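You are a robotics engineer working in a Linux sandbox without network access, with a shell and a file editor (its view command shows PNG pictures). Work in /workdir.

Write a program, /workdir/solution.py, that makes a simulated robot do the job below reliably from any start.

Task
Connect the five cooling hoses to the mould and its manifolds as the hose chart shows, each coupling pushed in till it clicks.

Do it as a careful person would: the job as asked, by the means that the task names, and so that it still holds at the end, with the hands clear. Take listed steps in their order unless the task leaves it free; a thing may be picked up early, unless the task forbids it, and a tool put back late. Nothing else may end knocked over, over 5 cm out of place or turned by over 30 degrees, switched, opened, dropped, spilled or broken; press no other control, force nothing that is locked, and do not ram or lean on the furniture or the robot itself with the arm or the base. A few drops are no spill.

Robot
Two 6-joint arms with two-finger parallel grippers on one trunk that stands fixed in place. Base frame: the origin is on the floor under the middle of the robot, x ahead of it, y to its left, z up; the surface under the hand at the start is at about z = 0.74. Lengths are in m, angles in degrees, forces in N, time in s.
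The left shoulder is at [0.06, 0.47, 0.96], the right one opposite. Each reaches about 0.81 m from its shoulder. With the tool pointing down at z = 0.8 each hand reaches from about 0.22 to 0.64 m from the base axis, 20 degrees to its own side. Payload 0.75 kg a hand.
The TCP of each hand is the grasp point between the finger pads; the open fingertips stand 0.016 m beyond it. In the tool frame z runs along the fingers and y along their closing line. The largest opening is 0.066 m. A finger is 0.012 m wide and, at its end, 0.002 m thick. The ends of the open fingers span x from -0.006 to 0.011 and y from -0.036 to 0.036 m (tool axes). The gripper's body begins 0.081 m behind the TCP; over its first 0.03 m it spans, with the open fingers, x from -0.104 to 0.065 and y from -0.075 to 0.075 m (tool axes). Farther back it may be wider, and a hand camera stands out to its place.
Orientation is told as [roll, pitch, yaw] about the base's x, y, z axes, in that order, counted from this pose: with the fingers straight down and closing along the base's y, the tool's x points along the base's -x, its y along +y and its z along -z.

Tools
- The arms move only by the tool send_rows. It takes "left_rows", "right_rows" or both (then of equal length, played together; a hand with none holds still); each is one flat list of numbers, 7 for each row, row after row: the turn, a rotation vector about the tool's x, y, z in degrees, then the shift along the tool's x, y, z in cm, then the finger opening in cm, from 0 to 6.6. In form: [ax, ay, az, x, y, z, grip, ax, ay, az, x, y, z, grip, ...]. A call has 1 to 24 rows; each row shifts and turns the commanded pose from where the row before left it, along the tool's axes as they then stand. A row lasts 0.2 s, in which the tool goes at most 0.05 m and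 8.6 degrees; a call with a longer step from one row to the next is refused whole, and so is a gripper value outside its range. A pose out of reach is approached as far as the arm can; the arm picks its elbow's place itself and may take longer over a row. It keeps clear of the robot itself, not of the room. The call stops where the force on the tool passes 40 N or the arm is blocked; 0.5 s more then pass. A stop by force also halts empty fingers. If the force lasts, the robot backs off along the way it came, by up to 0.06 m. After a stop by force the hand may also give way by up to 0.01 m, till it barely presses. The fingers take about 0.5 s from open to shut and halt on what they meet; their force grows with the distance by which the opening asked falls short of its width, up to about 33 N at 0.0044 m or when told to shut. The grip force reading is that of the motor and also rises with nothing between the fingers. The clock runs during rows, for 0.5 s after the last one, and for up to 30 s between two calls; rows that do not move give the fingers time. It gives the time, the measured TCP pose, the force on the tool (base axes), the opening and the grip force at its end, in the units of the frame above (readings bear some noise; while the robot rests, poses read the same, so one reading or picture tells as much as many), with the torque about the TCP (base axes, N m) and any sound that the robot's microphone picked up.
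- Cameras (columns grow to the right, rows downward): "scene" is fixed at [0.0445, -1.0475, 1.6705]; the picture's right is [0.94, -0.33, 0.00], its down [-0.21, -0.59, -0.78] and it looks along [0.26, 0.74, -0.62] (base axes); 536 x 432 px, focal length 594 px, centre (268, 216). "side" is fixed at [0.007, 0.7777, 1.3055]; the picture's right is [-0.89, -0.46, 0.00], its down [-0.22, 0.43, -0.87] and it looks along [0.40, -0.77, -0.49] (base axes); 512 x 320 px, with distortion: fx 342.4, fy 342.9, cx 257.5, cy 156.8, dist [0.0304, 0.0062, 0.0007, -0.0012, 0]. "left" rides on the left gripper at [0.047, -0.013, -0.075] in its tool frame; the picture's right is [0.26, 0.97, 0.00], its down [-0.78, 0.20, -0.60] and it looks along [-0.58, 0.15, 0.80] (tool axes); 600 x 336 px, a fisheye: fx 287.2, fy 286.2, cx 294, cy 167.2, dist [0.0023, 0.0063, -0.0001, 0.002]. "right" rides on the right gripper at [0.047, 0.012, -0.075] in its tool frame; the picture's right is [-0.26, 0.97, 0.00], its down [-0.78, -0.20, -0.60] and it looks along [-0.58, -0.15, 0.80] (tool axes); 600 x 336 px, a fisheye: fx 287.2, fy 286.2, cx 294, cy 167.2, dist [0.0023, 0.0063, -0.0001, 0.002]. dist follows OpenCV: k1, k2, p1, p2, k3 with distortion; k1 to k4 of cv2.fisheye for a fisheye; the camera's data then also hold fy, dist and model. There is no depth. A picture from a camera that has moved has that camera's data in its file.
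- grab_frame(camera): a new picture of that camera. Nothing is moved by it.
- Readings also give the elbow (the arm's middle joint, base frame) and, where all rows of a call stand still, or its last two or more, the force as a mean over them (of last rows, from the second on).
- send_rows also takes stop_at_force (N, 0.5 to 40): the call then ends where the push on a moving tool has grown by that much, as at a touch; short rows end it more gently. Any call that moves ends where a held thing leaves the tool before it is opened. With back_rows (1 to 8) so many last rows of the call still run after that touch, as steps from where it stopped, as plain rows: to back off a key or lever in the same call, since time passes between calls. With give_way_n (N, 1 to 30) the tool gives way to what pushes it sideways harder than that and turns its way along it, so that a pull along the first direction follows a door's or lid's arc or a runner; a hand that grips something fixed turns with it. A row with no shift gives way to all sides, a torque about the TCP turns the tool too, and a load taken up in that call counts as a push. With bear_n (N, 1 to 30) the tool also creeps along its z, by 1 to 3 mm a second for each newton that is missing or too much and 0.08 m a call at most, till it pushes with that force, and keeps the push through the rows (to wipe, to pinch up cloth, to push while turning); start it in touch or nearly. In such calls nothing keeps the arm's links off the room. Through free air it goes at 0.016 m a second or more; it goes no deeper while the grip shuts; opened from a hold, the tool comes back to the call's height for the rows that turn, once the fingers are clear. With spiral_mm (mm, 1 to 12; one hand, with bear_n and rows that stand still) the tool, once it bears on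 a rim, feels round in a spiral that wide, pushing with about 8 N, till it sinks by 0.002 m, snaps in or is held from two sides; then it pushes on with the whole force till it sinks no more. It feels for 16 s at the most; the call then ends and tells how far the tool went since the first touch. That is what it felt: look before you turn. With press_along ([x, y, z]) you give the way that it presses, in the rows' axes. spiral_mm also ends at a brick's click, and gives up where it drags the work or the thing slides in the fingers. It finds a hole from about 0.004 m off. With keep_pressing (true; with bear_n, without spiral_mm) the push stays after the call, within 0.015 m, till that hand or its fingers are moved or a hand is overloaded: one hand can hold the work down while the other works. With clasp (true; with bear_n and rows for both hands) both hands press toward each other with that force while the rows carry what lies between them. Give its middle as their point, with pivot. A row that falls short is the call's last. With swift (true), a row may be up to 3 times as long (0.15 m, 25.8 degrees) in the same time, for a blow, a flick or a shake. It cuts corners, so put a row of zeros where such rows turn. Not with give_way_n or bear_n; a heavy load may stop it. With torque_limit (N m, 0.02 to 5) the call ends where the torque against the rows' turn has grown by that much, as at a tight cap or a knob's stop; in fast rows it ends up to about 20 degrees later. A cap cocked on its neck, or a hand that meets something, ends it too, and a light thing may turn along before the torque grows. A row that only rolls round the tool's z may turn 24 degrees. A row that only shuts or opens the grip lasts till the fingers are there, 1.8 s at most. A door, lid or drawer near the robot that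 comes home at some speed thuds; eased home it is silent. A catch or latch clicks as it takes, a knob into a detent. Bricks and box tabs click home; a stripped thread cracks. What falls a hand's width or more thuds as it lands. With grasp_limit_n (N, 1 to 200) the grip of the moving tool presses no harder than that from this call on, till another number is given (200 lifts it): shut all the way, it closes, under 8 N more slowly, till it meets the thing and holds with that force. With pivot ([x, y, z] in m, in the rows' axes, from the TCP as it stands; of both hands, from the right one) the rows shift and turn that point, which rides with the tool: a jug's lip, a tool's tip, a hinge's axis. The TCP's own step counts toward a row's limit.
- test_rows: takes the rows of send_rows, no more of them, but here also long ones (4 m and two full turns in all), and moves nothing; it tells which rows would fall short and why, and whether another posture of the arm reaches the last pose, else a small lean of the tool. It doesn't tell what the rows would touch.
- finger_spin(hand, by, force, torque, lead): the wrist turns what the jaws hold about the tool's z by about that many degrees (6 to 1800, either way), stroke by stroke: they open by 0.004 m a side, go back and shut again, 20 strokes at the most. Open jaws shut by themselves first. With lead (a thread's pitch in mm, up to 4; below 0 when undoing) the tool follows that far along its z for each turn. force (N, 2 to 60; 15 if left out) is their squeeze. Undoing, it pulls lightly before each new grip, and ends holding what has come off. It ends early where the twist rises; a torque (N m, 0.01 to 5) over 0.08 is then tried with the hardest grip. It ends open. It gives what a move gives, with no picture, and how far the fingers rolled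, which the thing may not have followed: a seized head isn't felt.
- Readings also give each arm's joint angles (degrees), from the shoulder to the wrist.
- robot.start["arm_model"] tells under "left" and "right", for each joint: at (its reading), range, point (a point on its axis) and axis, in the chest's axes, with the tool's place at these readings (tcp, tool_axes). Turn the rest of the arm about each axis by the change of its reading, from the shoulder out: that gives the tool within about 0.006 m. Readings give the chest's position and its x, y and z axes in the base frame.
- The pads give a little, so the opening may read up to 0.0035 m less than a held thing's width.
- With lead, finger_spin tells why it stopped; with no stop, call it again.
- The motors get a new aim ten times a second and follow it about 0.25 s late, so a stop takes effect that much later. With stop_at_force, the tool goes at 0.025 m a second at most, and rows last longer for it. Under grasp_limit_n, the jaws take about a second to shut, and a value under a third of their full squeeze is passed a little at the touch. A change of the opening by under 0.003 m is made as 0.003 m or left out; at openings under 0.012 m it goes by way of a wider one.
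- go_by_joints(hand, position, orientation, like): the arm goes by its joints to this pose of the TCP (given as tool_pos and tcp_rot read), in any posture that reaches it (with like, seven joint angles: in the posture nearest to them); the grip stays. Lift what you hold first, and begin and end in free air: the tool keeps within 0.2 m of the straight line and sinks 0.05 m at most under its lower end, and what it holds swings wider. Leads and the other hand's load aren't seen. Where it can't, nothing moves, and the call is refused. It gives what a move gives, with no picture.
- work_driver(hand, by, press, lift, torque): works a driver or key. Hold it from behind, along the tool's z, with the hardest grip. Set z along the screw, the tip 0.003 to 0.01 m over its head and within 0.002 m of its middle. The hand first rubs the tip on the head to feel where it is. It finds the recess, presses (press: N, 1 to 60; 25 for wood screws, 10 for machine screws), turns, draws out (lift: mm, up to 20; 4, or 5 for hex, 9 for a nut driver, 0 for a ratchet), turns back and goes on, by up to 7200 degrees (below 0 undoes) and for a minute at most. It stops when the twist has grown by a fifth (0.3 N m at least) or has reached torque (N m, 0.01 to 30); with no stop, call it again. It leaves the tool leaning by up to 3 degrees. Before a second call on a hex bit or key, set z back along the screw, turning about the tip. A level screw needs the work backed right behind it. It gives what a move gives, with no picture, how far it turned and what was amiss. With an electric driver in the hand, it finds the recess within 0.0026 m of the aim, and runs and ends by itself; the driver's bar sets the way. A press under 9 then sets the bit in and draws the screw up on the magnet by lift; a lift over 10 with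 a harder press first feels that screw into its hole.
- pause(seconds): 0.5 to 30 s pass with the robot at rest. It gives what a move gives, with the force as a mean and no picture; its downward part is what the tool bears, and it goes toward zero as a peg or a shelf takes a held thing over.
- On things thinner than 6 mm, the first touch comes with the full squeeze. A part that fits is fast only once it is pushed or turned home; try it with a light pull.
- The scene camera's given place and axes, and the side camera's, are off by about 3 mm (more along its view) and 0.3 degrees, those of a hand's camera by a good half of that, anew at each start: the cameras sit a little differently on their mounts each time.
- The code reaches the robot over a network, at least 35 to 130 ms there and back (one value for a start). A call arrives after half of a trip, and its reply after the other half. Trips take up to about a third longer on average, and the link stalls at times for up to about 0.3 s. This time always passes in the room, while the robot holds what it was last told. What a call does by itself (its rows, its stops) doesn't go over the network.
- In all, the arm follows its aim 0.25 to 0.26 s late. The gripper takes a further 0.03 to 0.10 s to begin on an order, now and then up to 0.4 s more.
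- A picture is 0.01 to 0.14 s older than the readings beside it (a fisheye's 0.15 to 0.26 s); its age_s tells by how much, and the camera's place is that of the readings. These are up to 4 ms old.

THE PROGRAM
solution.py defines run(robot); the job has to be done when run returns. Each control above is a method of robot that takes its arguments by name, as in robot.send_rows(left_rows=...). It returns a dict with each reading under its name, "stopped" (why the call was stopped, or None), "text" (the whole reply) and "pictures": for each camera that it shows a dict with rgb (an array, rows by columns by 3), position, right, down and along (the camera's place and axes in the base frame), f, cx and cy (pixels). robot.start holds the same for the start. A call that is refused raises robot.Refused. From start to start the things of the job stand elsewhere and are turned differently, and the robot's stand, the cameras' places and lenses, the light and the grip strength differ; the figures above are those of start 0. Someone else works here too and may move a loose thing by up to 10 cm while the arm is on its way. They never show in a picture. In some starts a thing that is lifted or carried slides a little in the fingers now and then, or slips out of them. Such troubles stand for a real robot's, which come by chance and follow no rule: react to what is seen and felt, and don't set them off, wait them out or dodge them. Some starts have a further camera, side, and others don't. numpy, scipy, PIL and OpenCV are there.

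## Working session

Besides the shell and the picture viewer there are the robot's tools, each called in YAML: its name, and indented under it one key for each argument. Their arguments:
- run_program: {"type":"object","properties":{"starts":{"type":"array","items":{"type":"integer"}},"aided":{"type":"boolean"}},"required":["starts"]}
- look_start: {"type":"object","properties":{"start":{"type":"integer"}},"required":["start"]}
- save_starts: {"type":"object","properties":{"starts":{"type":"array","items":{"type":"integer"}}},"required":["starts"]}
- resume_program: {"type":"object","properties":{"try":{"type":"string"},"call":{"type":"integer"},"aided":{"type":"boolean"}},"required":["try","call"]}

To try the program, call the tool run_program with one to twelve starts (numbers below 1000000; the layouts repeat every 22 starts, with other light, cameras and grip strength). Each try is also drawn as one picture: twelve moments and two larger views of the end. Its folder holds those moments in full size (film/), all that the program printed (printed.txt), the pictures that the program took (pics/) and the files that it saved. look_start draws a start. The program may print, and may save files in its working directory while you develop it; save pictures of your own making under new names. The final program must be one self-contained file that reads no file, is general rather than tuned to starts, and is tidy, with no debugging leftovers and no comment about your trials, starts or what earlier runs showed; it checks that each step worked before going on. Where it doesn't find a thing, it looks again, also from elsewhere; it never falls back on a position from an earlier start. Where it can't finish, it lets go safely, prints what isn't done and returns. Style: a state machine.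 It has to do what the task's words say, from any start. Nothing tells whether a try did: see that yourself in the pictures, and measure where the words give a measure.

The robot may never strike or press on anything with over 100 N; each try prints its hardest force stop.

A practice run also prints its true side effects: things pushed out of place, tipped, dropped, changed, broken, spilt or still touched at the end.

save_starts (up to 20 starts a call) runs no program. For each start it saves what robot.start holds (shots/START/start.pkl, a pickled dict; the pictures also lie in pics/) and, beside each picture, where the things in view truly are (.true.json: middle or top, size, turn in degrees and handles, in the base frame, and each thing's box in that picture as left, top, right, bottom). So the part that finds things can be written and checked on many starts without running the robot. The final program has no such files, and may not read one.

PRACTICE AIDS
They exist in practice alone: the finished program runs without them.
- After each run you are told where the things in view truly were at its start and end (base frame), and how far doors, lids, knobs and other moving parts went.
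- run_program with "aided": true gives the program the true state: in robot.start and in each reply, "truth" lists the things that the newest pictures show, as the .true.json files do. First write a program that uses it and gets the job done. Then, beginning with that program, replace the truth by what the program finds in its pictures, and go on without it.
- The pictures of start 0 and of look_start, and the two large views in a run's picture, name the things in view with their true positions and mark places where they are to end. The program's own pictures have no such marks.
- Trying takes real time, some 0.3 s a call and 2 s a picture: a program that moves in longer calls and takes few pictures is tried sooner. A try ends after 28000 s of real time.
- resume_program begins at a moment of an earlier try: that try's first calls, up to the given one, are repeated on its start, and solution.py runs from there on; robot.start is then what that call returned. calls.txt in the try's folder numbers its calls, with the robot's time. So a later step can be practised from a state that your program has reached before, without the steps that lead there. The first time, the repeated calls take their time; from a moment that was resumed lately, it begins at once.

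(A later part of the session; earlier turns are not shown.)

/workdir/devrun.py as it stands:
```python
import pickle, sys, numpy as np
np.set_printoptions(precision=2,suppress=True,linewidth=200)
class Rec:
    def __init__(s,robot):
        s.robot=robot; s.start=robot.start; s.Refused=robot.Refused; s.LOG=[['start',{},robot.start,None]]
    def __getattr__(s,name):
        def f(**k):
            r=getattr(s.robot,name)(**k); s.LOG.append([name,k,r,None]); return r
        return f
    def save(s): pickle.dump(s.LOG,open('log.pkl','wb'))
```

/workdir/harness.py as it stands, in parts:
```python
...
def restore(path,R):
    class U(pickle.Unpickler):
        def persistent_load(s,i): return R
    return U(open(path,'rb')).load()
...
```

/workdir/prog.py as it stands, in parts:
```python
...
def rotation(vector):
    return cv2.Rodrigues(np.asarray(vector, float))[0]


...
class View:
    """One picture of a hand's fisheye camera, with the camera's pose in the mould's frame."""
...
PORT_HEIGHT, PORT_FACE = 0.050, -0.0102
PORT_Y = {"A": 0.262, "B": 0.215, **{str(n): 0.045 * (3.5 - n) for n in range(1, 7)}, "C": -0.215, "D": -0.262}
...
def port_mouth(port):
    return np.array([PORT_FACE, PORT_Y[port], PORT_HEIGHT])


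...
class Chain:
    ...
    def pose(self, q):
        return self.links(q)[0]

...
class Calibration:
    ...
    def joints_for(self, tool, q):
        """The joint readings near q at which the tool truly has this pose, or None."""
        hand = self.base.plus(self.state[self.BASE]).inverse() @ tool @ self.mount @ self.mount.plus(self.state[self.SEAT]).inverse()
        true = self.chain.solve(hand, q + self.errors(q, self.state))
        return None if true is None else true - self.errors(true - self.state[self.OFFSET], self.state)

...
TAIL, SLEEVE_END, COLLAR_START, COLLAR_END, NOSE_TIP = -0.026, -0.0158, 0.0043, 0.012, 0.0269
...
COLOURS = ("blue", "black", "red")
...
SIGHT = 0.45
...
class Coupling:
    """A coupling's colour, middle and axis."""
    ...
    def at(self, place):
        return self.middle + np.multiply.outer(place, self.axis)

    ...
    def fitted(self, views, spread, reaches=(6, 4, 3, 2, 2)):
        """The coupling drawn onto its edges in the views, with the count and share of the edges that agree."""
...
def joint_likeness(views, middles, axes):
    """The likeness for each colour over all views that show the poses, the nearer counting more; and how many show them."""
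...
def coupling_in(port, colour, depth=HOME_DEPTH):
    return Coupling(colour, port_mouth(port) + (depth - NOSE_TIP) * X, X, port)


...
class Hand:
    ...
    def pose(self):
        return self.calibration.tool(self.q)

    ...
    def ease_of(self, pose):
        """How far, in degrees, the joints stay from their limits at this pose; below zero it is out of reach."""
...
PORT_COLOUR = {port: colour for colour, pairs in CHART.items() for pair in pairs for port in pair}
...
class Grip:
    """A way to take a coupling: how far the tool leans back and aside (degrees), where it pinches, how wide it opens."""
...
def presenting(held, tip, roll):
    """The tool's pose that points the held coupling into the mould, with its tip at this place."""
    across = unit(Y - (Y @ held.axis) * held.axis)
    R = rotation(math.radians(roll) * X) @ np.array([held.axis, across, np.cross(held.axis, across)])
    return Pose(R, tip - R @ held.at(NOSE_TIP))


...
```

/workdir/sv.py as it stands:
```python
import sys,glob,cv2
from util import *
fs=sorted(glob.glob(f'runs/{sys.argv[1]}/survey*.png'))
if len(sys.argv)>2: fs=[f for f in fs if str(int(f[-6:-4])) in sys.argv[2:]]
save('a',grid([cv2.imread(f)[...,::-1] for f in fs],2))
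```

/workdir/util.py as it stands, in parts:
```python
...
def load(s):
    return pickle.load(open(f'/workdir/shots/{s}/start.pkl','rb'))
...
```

View /workdir/tmp/a.png

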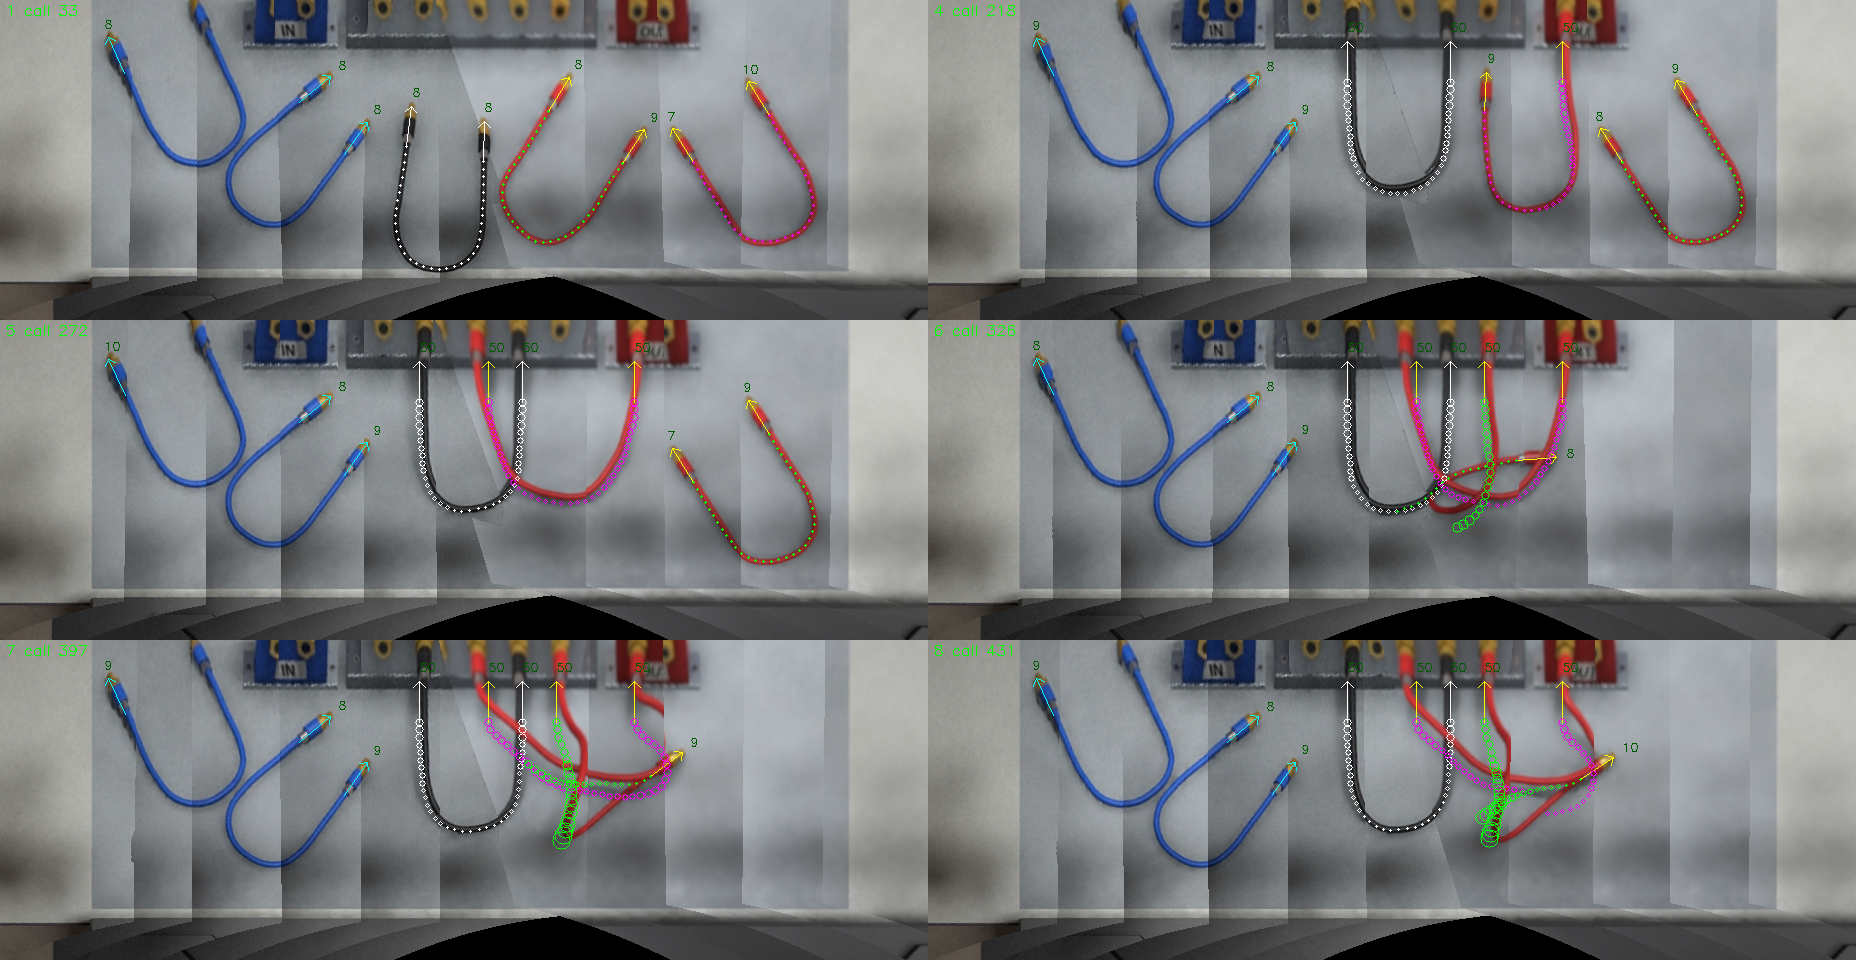

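```bash
cd /workdir && rm -f tmp/a.png; python3 sv.py 016_start11 1 4 5 7 11 12; grep -n -E "move|PRINT|plan" runs/016_start11/notes.txt | cut -c1-200; grep -B8 "out of the" runs/016_start11/notes.txt | grep -v -E "loose|plan" | cut -c1-170 | head -40
```

```text
14:[33] plan 4.82 red(-136,-241)>C blu(-157,250)>B bla(-87,59)>2 blu(-105,142)>3 blu(-39,311)>1 blu(-90,419)>A bla(-105,-60)>5 red(-119,-122)>4 red(-99,-324)>6 red(-44,-424)>D
15:[33] move right red [-136.4 -240.8    8. ] C {'lean': 25, 'roll': 0, 'place': -0.006, 'opening': 0.034}
53:[85] plan 4.81 bla(-87,59)>2 blu(-104,142)>3 blu(-157,250)>B blu(-39,311)>1 blu(-89,419)>A bla(-106,-60)>5 red(-104,-105)>4 red(-101,-323)>6 red(-46,-426)>D
54:[85] move left black [-87.3  58.6   8. ] 2 {'lean': 25, 'roll': 0, 'place': -0.006, 'opening': 0.034}
92:[136] plan 4.73 blu(-104,142)>3 blu(-157,251)>B blu(-37,312)>1 bla(-104,-63)>5 red(-105,-105)>4 red(-98,-324)>6 red(-44,-426)>D blu(-89,420)>A
93:[136] move left blue [-104.4  142.2    8. ] 3 {'lean': 25, 'roll': 0, 'place': -0.006, 'opening': 0.034}
132:[190] plan 4.11 blu(-151,243)>B blu(-38,311)>1 blu(-88,420)>A bla(-103,-63)>5 red(-105,-105)>4 red(-98,-324)>6 red(-45,-426)>D
133:[190] move left blue [-150.7  243.1    8. ] B {'lean': 25, 'roll': 0, 'place': -0.006, 'opening': 0.034}
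143:[198] PRINT Setback: a pose is out of the left arm's reach
151:[221] plan 4.07 blu(-113,245)>B blu(-39,311)>1 blu(-89,420)>A bla(-103,-63)>5 red(-104,-104)>4 red(-100,-323)>6 red(-47,-427)>D
152:[221] move left blue [-112.7  244.5    8. ] B {'lean': 25, 'roll': 0, 'place': -0.006, 'opening': 0.034}
162:[229] PRINT Setback: a pose is out of the left arm's reach
170:[255] plan 4.60 bla(-103,-63)>5 blu(-111,243)>B blu(-38,311)>1 blu(-89,420)>A red(-105,-105)>4 red(-98,-324)>6 red(-42,-426)>D
171:[255] move left black [-103.2  -63.1    8. ] 5 {'lean': 25, 'roll': 0, 'place': -0.006, 'opening': 0.034}
212:[310] plan 4.55 red(-104,-105)>4 blu(-111,242)>B blu(-38,311)>1 blu(-89,420)>A red(-99,-324)>6 red(-44,-427)>D
213:[310] move left red [-103.6 -104.8    8. ] 4 {'lean': 25, 'roll': -8, 'place': -0.006, 'opening': 0.034}
251:[363] plan 4.48 red(-98,-324)>6 blu(-111,242)>B blu(-39,312)>1 blu(-88,420)>A red(-43,-426)>D
252:[363] move right red [ -98.  -323.9    8. ] 6 {'lean': 17, 'roll': 0, 'place': -0.006, 'opening': 0.034}
295:[421] plan 3.00 red(-100,-323)>D blu(-111,242)>B blu(-38,312)>1 blu(-87,420)>A
296:[421] move right red [-100.  -322.7    8. ] D {'lean': 25, 'roll': 0, 'place': -0.006, 'opening': 0.034}
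334:[464] plan 3.60 blu(-39,311)>1 blu(-111,242)>B blu(-88,420)>A
335:[464] move left blue [-38.8 311.5   8. ] 1 {'lean': 25, 'roll': 0, 'place': -0.006, 'opening': 0.034}
373:[505] plan 1.20 blu(-111,242)>B blu(-110,358)>A
374:[505] move left blue [-111.2  242.3    8. ] B {'lean': 25, 'roll': 0, 'place': -0.006, 'opening': 0.034}
384:[513] PRINT Setback: a pose is out of the left arm's reach
392:[526] plan 1.85 blu(-109,358)>A blu(-111,242)>B
393:[526] move left blue [-109.1  357.9    8. ] A {'lean': 25, 'roll': 0, 'place': -0.006, 'opening': 0.034}
447:[582] plan 2.71 blu(-111,242)>B
448:[582] move left blue [-111.4  241.8    8. ] B {'lean': 25, 'roll': 0, 'place': -0.01, 'opening': 0.0235}
458:[590] PRINT Setback: a pose is out of the left arm's reach
466:[601] plan 3.66 blu(-107,242)>B
467:[601] move left blue [-107.4  242.1    8. ] B {'lean': 25, 'roll': 0, 'place': -0.01, 'opening': 0.0235}
477:[609] PRINT Setback: a pose is out of the left arm's reach
485:[620] plan 4.64 blu(-111,240)>B
486:[620] move left blue [-111.5  240.3    8. ] B {'lean': 25, 'roll': 0, 'place': -0.01, 'opening': 0.0235}
496:[628] PRINT Setback: a pose is out of the left arm's reach
499:[631] PRINT Not connected: B
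[192]   seen [-0.1  0.7  0. ] 37 0.70 0.96 30
[194]   seen [-0.2  0.6  0.4] 33 0.60 0.95 0
[195]   down [-1.   0.4 12.2] [1.  0.3 3.3]
[196]   down [-1.8  0.8  2.6] [-3.1  0.6  4.4]
[197]   down [-2.2  1.4  1.4] [-4.5  3.5  5.9]
[198]   shut 0.0146 [-0.9 -0.1  1.5]
[198]   taken [-2.2 -0.  14.8] [-0.906  0.     0.424]
[198] -- carry
[198] PRINT Setback: a pose is out of the left arm's reach
--
[223]   seen [-0.2  0.4 -0.1] 35 0.61 0.98 0
[225]   seen [-0.2 -0.   0.4] 36 0.65 0.95 0
[226]   down [-2.5 -0.2 12.8] [-4.   2.8  4.7]
[227]   down [-0.7 -0.7  3.6] [-5.7  2.9  4.4]
[228]   down [ 0.5 -0.6  1.1] [-7.5  3.1  6.2]
[229]   shut 0.0146 [ 1.9 -1.3  1. ]
[229]   taken [-1.8  0.  14. ] [-0.908  0.     0.418]
[229] -- carry
[229] PRINT Setback: a pose is out of the left arm's reach
--
[507]   seen [-0.2  0.4 -0. ] 37 0.70 0.98 0
[509]   seen [ 0.1  0.2 -0. ] 32 0.58 0.96 0
[510]   down [-3.   3.2 12.3] [-6.   2.3  3.8]
[511]   down [-0.3  1.   3.7] [-5.3  2.9  4.4]
[512]   down [-0.2  0.7  0.9] [-5.2  1.6  8.2]
[513]   shut 0.0146 [ 1.4 -0.4  1.3]
[513]   taken [-1.3  0.  14.1] [-0.908  0.     0.42 ]
[513] -- carry
[513] PRINT Setback: a pose is out of the left arm's reach
--
[584]   seen [ 0.6  0.5 -0.3] 36 0.63 0.99 0
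[586]   seen [0.1 0.3 0. ] 32 0.58 0.98 0
[587]   down [ 1.7  0.7 13.3] [-4.   2.7  3.8]
[588]   down [1.3 0.3 3.3] [ 0.  -0.6  4.5]
[589]   down [1.9 0.1 1.3] [ 0.6 -0.8  5.3]
[590]   shut 0.0146 [0.2 1.  0.8]
[590]   taken [-4.8 -0.  15.2] [-0.906  0.     0.423]
[590] -- carry
[590] PRINT Setback: a pose is out of the left arm's reach
--
```

View /workdir/tmp/a.png

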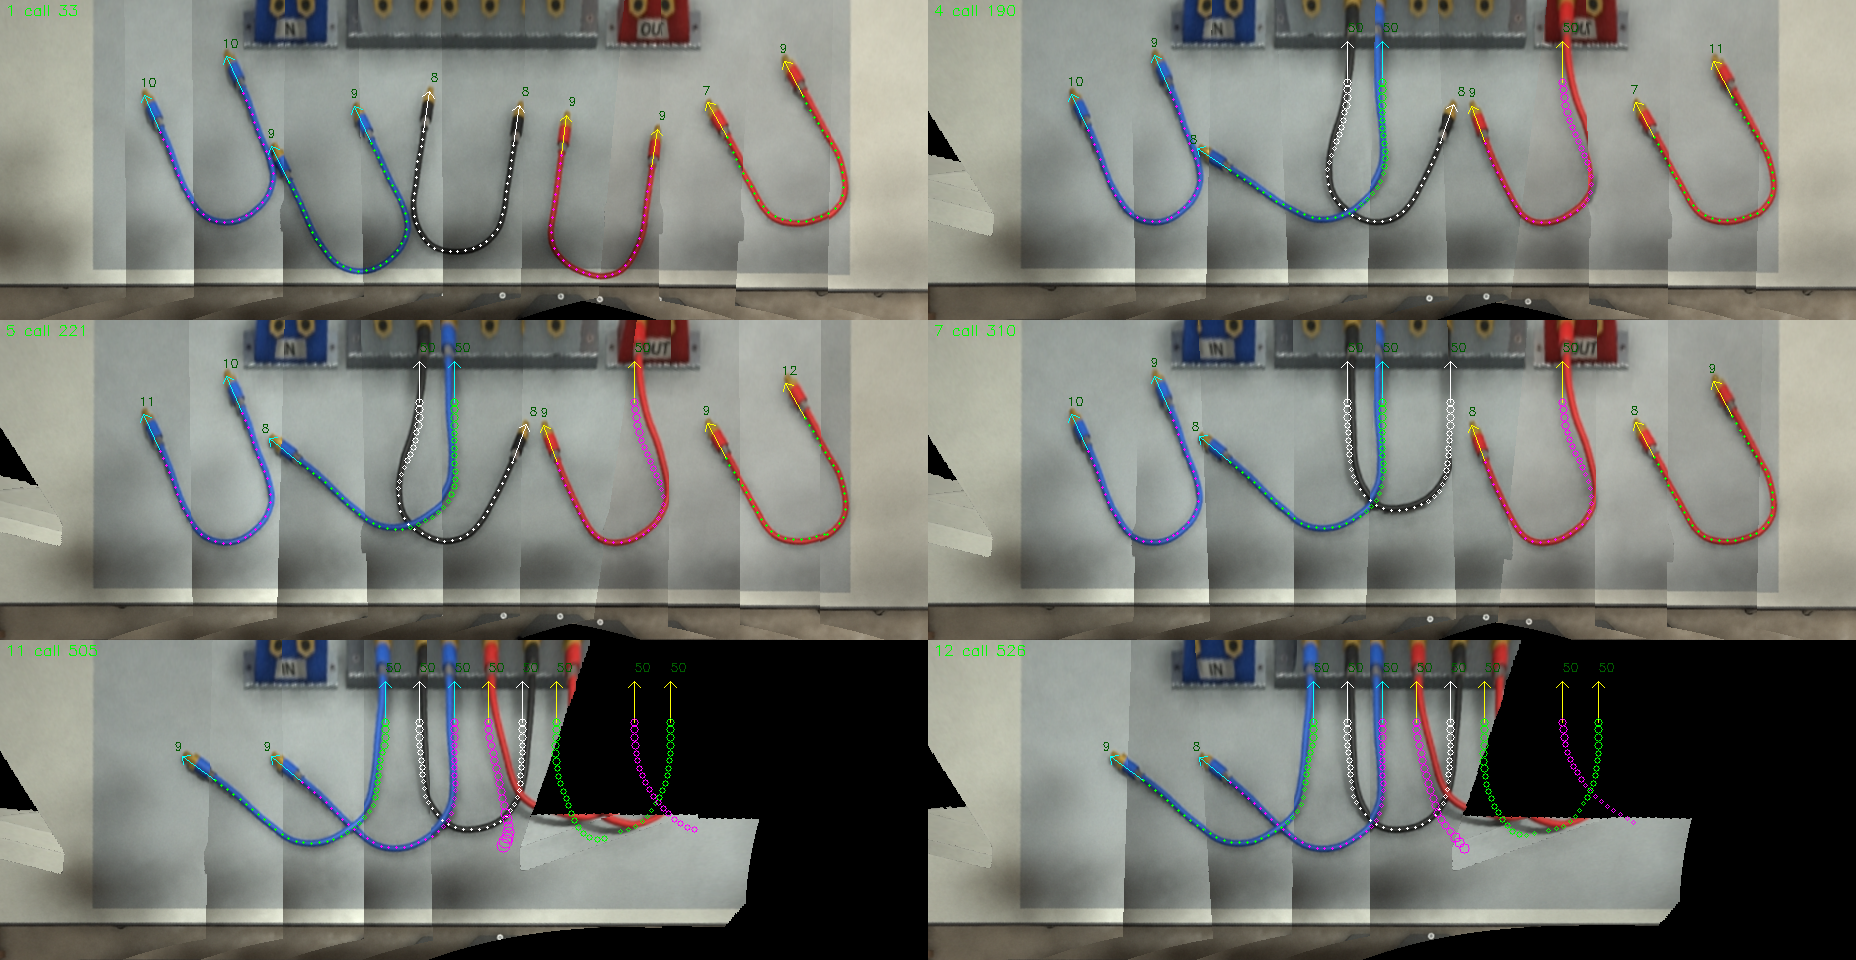

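```bash
cd /workdir && cat > t3.py <<'E'
import harness,pickle,numpy as np
from prog import *
np.set_printoptions(precision=0,suppress=True,linewidth=200)
L=pickle.load(open('runs/016_start11/log.pkl','rb'))
print(L[0][2]['arm_model']['left']['range'])
job,_=harness.restore('runs/016_start11/states/198.pkl',None); h=job.hand
mouth=port_mouth('B')
for nm,tip in (('above',[mouth[0]-.04,mouth[1],.082]),('low',mouth-.038*X),('in',mouth+.015*X)):
    print(nm,np.degrees(h.calibration.joints_for(presenting(job.held,np.array(tip),0),h.q)))
print(np.degrees(h.q))
B=h.calibration.base
# reach map in base frame: max lean reachable (ease>4) for coupling at (x,y), yaw
for z in (0.008,0.08):
  for yaw in (-45,0,45):
    print('z',z,'yaw',yaw,' rows x .30..0.55, cols y -0.1..0.6')
    for x in np.arange(.30,.56,.05):
        row=[]
        for y in np.arange(-.1,.61,.1):
            c=Coupling('blue',B(np.array([x,y,.74])),B.R@rotation(np.radians(yaw)*Z)@X); c.middle[2]=z
            ok=[l for l in range(-24,42,4) if h.ease_of(Grip(l).pose(c))>4]
            row.append('%3d..%-3d'%(ok[0],ok[-1]) if ok else '   --   ')
        print('%.2f'%x,' '.join(row))
E
python3 t3.py
```

```text
[[-175.0, 175.0], [-104.0, 70.0], [0.0, 0.0], [2.0, 178.0], [-175.0, 175.0], [-105.0, 126.0], [-175.0, 175.0]]
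above [ 26.  16. 121. -29.  24.  51.]
low [ 26.  21. 121. -38.  20.  60.]
in [ 23.  27. 110. -27.  23.  45.]
[ 36.  28. 122. -41.  41. 126.]
z 0.008 yaw -45  rows x .30..0.55, cols y -0.1..0.6
0.30  20..40   -8..40  -24..40  -24..12  -24..8   -24..24  -24..28  -24..40 
0.35  24..40   -4..32  -24..20  -24..16  -24..12  -24..28  -24..36  -24..40 
0.40  36..40    4..32  -16..24  -24..20  -24..36  -24..36  -24..40  -24..40 
0.45    --     12..36   -8..28  -24..24  -24..40  -24..40  -24..40  -24..40 
0.50    --     24..36    4..32  -12..28  -24..40  -24..40  -24..40  -24..40 
0.55    --     40..40   16..36    0..32  -16..40  -24..40  -24..40  -24..40 
z 0.008 yaw 0  rows x .30..0.55, cols y -0.1..0.6
0.30    --    -16..40  -24..40  -24..40  -24..36  -24..4   -24..4   -24..24 
0.35    --     -4..40  -24..40  -24..40  -24..40  -24..8   -24..8   -24..28 
0.40    --      8..40  -20..40  -24..40  -24..40  -24..32  -24..12  -24..32 
0.45    --     24..40   -8..40  -24..40  -24..40  -24..36  -24..12  -24..36 
0.50    --       --      4..40  -16..40  -24..40  -24..20  -24..16  -24..40 
0.55    --       --     20..40    0..40  -12..40  -20..24  -20..20  -20..24 
z 0.008 yaw 45  rows x .30..0.55, cols y -0.1..0.6
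0.30    --    -24..20  -24..40  -24..40  -24..40  -24..40  -24..28  -24..4  
0.35    --    -24..8   -24..40  -24..40  -24..40  -24..40  -24..36  -24..32 
0.40    --       --    -24..40  -24..40  -24..40  -24..40  -24..40  -24..40 
0.45    --       --    -24..36  -24..40  -24..40  -24..40  -24..40  -24..40 
0.50    --       --       --    -24..40  -24..40  -24..40  -24..40  -24..40 
0.55    --       --       --     -8..40  -24..40  -24..40  -24..40  -20..40 
z 0.08 yaw -45  rows x .30..0.55, cols y -0.1..0.6
0.30  12..40  -12..40  -24..28  -24..20  -24..20  -24..24  -24..40  -24..40 
0.35  20..40   -4..40  -24..28  -24..24  -24..40  -24..40  -24..40  -24..40 
0.40  28..40    0..40  -20..32  -24..24  -24..40  -24..40  -24..40  -24..40 
0.45  36..40   12..40  -12..32  -24..28  -24..40  -24..40  -24..40  -24..40 
0.50    --     20..40    0..36  -16..32  -24..40  -24..40  -24..40  -24..40 
0.55    --     28..40   12..40   -4..40  -20..40  -24..40  -24..40  -24..40 
z 0.08 yaw 0  rows x .30..0.55, cols y -0.1..0.6
0.30    --    -24..40  -24..40  -24..40  -24..40  -24..24  -24..16  -24..28 
0.35    --    -12..40  -24..40  -24..40  -24..40  -24..36  -24..20  -24..40 
0.40    --      4..40  -24..40  -24..40  -24..40  -24..40  -24..20  -24..40 
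0.45    --     16..40  -16..40  -24..40  -24..40  -24..40  -24..24  -24..40 
0.50    --     32..40    0..40  -20..40  -24..40  -24..28  -24..24  -24..28 
0.55    --       --     12..40   -8..40  -20..40  -24..32  -24..28  -24..32 
z 0.08 yaw 45  rows x .30..0.55, cols y -0.1..0.6
0.30    --    -24..32  -24..40  -24..40  -24..40  -24..40  -24..28  -24..28 
0.35    --    -24..20  -24..40  -24..40  -24..40  -24..40  -24..40  -24..40 
0.40    --    -24..-4  -24..40  -24..40  -24..40  -24..40  -24..40  -24..40 
0.45    --       --    -24..40  -24..40  -24..40  -24..40  -24..40  -24..40 
0.50    --       --    -12..28  -24..40  -24..40  -24..40  -24..40  -24..40 
0.55    --       --       --    -20..40  -24..40  -24..40  -24..40  -24..40 
```

```bash
cd /workdir && cat rec.py | head -60; cat lay.py | head -30; grep -h "  held" runs/016_*/notes.txt | awk '{print $(NF-3),$(NF-2)}' | sort -n | awk '{a[NR]=$0} END{for(i=1;i<=NR;i+=6) printf "%s | ",a[i]; print ""}'
```

```text
from util import *
from prog import *
np.set_printoptions(precision=2,suppress=True,linewidth=200)
def views(path,sides=SIDES):
    L=pickle.load(open(path,'rb')); d=L[0][2]; out=[]
    for h in sides:
        ch=Chain(d,h); cal=None; r=d; white=None
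        for e in L:
            if 't' in e[2]: r=e[2]
            if h in e[2].get('pictures',{}):
                v=View(e[2]['pictures'][h],h,r[h+'_opening'],white)
                T=Pose(tool_axes(*r[h+'_tcp_rot']),r[h+'_tool_pos']); q=ch.solve(T,np.radians(np.array(r[h+'_joint angles'])[JOINTS]))
                if cal is None: cal=Calibration(ch,find_mould(v)[0],camera_mount([v],T.inverse()@v.reported),0.015)
                cal.moved_to(q); v.ok=cal.locate(v,q); v.tool=cal.tool(q); v.mount=cal.mount; v.r=r; out.append(v)
                if white is None: white=mat_colour(v)
    return out
def show(v,c,k=5,half=45,gain=1.3):
    px=v.project(c.middle); x0,y0=int(px[0])-half,int(px[1])-half
    im=up(np.clip(cv2.copyMakeBorder(v.rgb,300,300,300,300,0)[y0+300:y0+300+2*half,x0+300:x0+300+2*half]*gain,0,255).astype(np.uint8),k).copy()
    u=v.project(c.outline(v.pose.p)[0])
    for a,s in zip(u,v.shows(u)): cv2.circle(im,tuple(np.round((a-[x0,y0]+0.5)*k-0.5).astype(int)),1,(0,255,0) if s else (255,0,255),-1)
    return im
CC={'blue':(0,255,255),'black':(255,255,255),'red':(255,255,0)}
def mosaic(V,S=1000,x=(-0.36,0.06),y=(-0.6,0.62),z=0.004):
    xs,ys=np.meshgrid(np.arange(x[1],x[0],-1/S),np.arange(y[1],y[0],-1/S),indexing='ij'); P=np.stack([xs,ys,0*xs+z],-1)
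    best=np.full(xs.shape,9.); im=np.zeros(xs.shape+(3,),np.uint8)
    for v in V:
        px=v.project(P); d=np.linalg.norm(P-v.pose.p,axis=-1); ok=v.shows(px)&(d<best)
        im[ok]=cv2.remap(v.rgb,px[...,0].astype(np.float32),px[...,1].astype(np.float32),cv2.INTER_LINEAR)[ok]; best[ok]=d[ok]
    return im,lambda p:(int((y[1]-p[1])*S),int((x[1]-p[0])*S))
def draw(V,C,HS,**k):
    im,f=mosaic(V,**k)
    for c in C:
        cv2.arrowedLine(im,f(c.at(TAIL)),f(c.at(NOSE_TIP)),CC[c.colour],1,tipLength=0.2); cv2.putText(im,'%.0f'%(c.middle[2]*1e3),f(c.at(0.04)),0,0.4,(0,90,0))
    for i,h in enumerate(HS):
        for p in h.path: cv2.circle(im,f(p),1+int(p[2]/0.015),[(0,255,0),(255,0,255)][i%2] if h.colour!='black' else (255,255,255),-1 if p[2]<0.015 else 1)
    return im
from util import *
from prog import *
import glob
from scipy.interpolate import CubicSpline
def truth(s):
    best=[]
    for c in ('scene','side','left','right'):
        try: t=json.load(open(f'shots/{s}/pics/000_{c}.true.json'))['things']
        except: continue
        if len(t)>len(best): best=t
    return best
def mould(s):
    d=load(s); out=[]
    for h in SIDES:
        v=View(d['pictures'][h],h,0.066); m,sc=find_mould(v); out.append((m.p,np.degrees(np.arctan2(m.R[1,0],m.R[0,0])),sc))
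    return out
if __name__=='__main__':
  ims=[];MM={}
  for s in range(22):
    o=mould(s); p=np.mean([x[0] for x in o],0); print(s,[(np.round(x[0][:2],3).tolist(),round(x[1]),round(x[2],1)) for x in o], len(truth(s)))
    p=np.array([0.48 if p[0]<0.5 else 0.535,round(p[1]/0.05)*0.05]); MM[s]=p
    S=500; im=np.full((260,620,3),235,np.uint8)
    f=lambda q:(int(310-(q[1]-p[1])*S),int(50-(q[0]-p[0])*S))
    g=lambda x,y:(int(310-y*S),int(50-x*S))
    cv2.rectangle(im,g(0,0.141),g(0.1,-0.141),(120,120,120),-1)
    cv2.rectangle(im,g(0,0.2855),g(0.045,0.1915),(60,60,220),-1); cv2.rectangle(im,g(0,-0.2855),g(0.045,-0.1915),(220,60,60),-1)
    for k,y in PORT_Y.items(): cv2.rectangle(im,g(-0.01,y+0.008),g(0,y-0.008),(200,160,40),-1)
    cv2.line(im,f((0.22,1)),f((0.22,-1)),(0,0,0)); cv2.line(im,f((0.2,0)),f((0.23,0)),(0,0,0))
    col={'blue':(30,60,220),'black':(0,0,0),'red':(220,30,30)}
    T=truth(s)
2 0.05 | 12 0.29 | 14 0.33 | 16 0.37 | 17 0.41 | 18 0.43 | 19 0.45 | 20 0.48 | 20 0.49 | 22 0.52 | 23 0.55 | 24 0.60 | 26 0.60 | 28 0.67 | 
```

```bash
cd /workdir && cat >> rec.py <<'E'
def survey(path):
    d=pickle.load(open(path,'rb')); V=[]
    for rgb,side,op,f,c,dist,R,p,white in d['views']:
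        v=View(dict(rgb=rgb,f=f[0],fy=f[1],cx=c[0],cy=c[1],dist=dist,right=R[:,0],down=R[:,1],along=R[:,2],position=p),side,op,white); V.append(v)
    return V,d
E
cat > t4.py <<'E'
from rec import *
import glob
D=np.arange(-0.004,0.0221,0.002)
for run in ('016_start0','016_start9','016_start11'):
  for n in (2,6,10):
    V,d=survey(f'runs/{run}/survey{n:02d}.pkl'); out=[]
    for port in PORT_Y:
        col=PORT_COLOUR[port]; M=np.array([coupling_in(port,col,x).middle for x in D])
        s,c=joint_likeness(V,M,np.tile(X,(len(D),1))); s=s[COLOURS.index(col)]; k=s.argmax()
        near=[v for v in V if np.linalg.norm(M[k]-v.pose.p)<SIGHT]
        if c[k]<0.6: continue
        f=coupling_in(port,col,D[k]).fitted(near,np.diag([.004,.0005,.0005,.01,.01,.01])**2,(3,2,2))
        out.append('%s%s %.2f@%.0f f%.1f/%d'%(port,'*' if port in d['clicked'] else ' ',s[k],D[k]*1e3,(f.at(NOSE_TIP)[0]-PORT_FACE)*1e3,f.agree))
    print(run[4:],n,' | '.join(out))
E
python3 t4.py
```

```text
start0 2 A  0.42@18 f18.9/26 | B  0.40@18 f18.6/26 | 1  0.45@22 f19.5/22 | 2  0.49@22 f19.6/20 | 3  0.45@22 f19.4/27 | 4  0.45@22 f22.0/31 | 5  0.50@22 f19.2/20 | 6  0.45@22 f21.4/28 | C* 0.66@16 f13.6/94 | D  0.35@20 f20.6/12
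start0 6 A  0.41@18 f18.7/25 | B* 0.69@18 f15.1/65 | 1  0.45@22 f19.3/21 | 2* 0.67@12 f13.2/59 | 3  0.45@22 f19.1/22 | 4* 0.71@16 f14.1/81 | 5* 0.67@12 f14.2/63 | 6  0.45@22 f21.8/22 | C* 0.65@16 f13.8/87 | D  0.36@20 f21.4/20Traceback (most recent call last):
  File "/workdir/t4.py", line 12, in <module>
    f=coupling_in(port,col,D[k]).fitted(near,np.diag([.004,.0005,.0005,.01,.01,.01])**2,(3,2,2))
  File "/workdir/prog.py", line 605, in fitted
    slope, miss, change = np.concatenate(slopes), np.concatenate(misses), np.zeros(6)
                          ~~~~~~~~~~~~~~^^^^^^^^
ValueError: need at least one array to concatenate
```

```bash
cd /workdir && grep -A3 -h "snap" runs/016_start9/notes.txt | grep -v "^--" | cut -c1-70 | head -24; grep -n -A4 "379\] -- push" runs/016_start0/notes.txt | cut -c1-120; grep -n -B3 -A4 "546\] -- push" runs/016_start11/notes.txt | cut -c1-120; python3 -V
```

```text
[59]   press 22/1.1 [15.2 -0.1  0.4] [-25.5   5.3   1. ] snap 
[60]   press 11/0.0 [15.4 -0.1  0.2] [-22.3  10.6   1.4]  
[61]   press 0/0.0 [15.4  0.2  0.2] [-2.9  1.9  4.4]  
[62]   press -6/-0.0 [15.2  0.3 -0. ] [11.9 -4.3 -0.6]  
[112]   press 22/0.6 [15.7 -0.5  0.3] [-23.3   0.    1.3] snap 
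[113]   press 11/0.0 [15.6  0.1  0.1] [-20.7  -4.3   4.4]  
[114]   press 0/0.0 [15.3  1.   0.3] [-0.5  1.1  4.1]  
[115]   press -6/-0.0 [15.1  1.3  0.5] [10.   3.7 -1.1]  
[165]   press 22/3.3 [14.9 -0.3  0.6] [-24.5   7.6  -0.7] snap 
[166]   press 11/0.0 [15.1 -0.2  0.5] [-19.8   7.8   2.8]  
[167]   press 0/0.0 [15.3 -0.2 -0.6] [ 5.7 -6.7  3.3]  
[168]   press -6/-0.0 [15.2  0.  -0.4] [14.2 -8.5 -2.7]  
[221]   press 27/0.0 [15.9 -0.2  0.3] [-27.7   0.3   2.2] snap 
[222]   press 14/0.0 [16.1 -0.   0.3] [-18.4   3.3   3.4]  
[223]   press 0/0.0 [16.  0.  0.] [ 2.1 -3.1  2.3]  
[224]   press -6/-0.0 [15.7  0.2  0.3] [15.6 -5.6 -6.9]  
[275]   press 22/8.8 [15.2 -1.  -1. ] [-20.5   7.7   1.6] snap 
[276]   press 11/0.0 [15.4 -1.2 -1.1] [-28.   18.2   5.7]  
[277]   press 0/0.0 [15.4 -0.8 -1. ] [-9.7 11.4  8.1]  
[278]   press -6/-0.0 [15.2 -0.8 -1.4] [10.8 -7.2  1.6]  
[329]   press 22/0.0 [14.7 -0.7 -0.2] [-27.7   4.2   0.6] snap 
[330]   press 11/0.0 [14.7 -0.6 -0.1] [-22.8   9.5   0.5]  
[331]   press 0/0.0 [14.7 -0.4 -0.1] [-3.3  0.1  3.5]  
[332]   press -6/-0.0 [14.6 -0.4 -0. ] [10.9 -5.3 -0.3]  
Python 3.13.15
```

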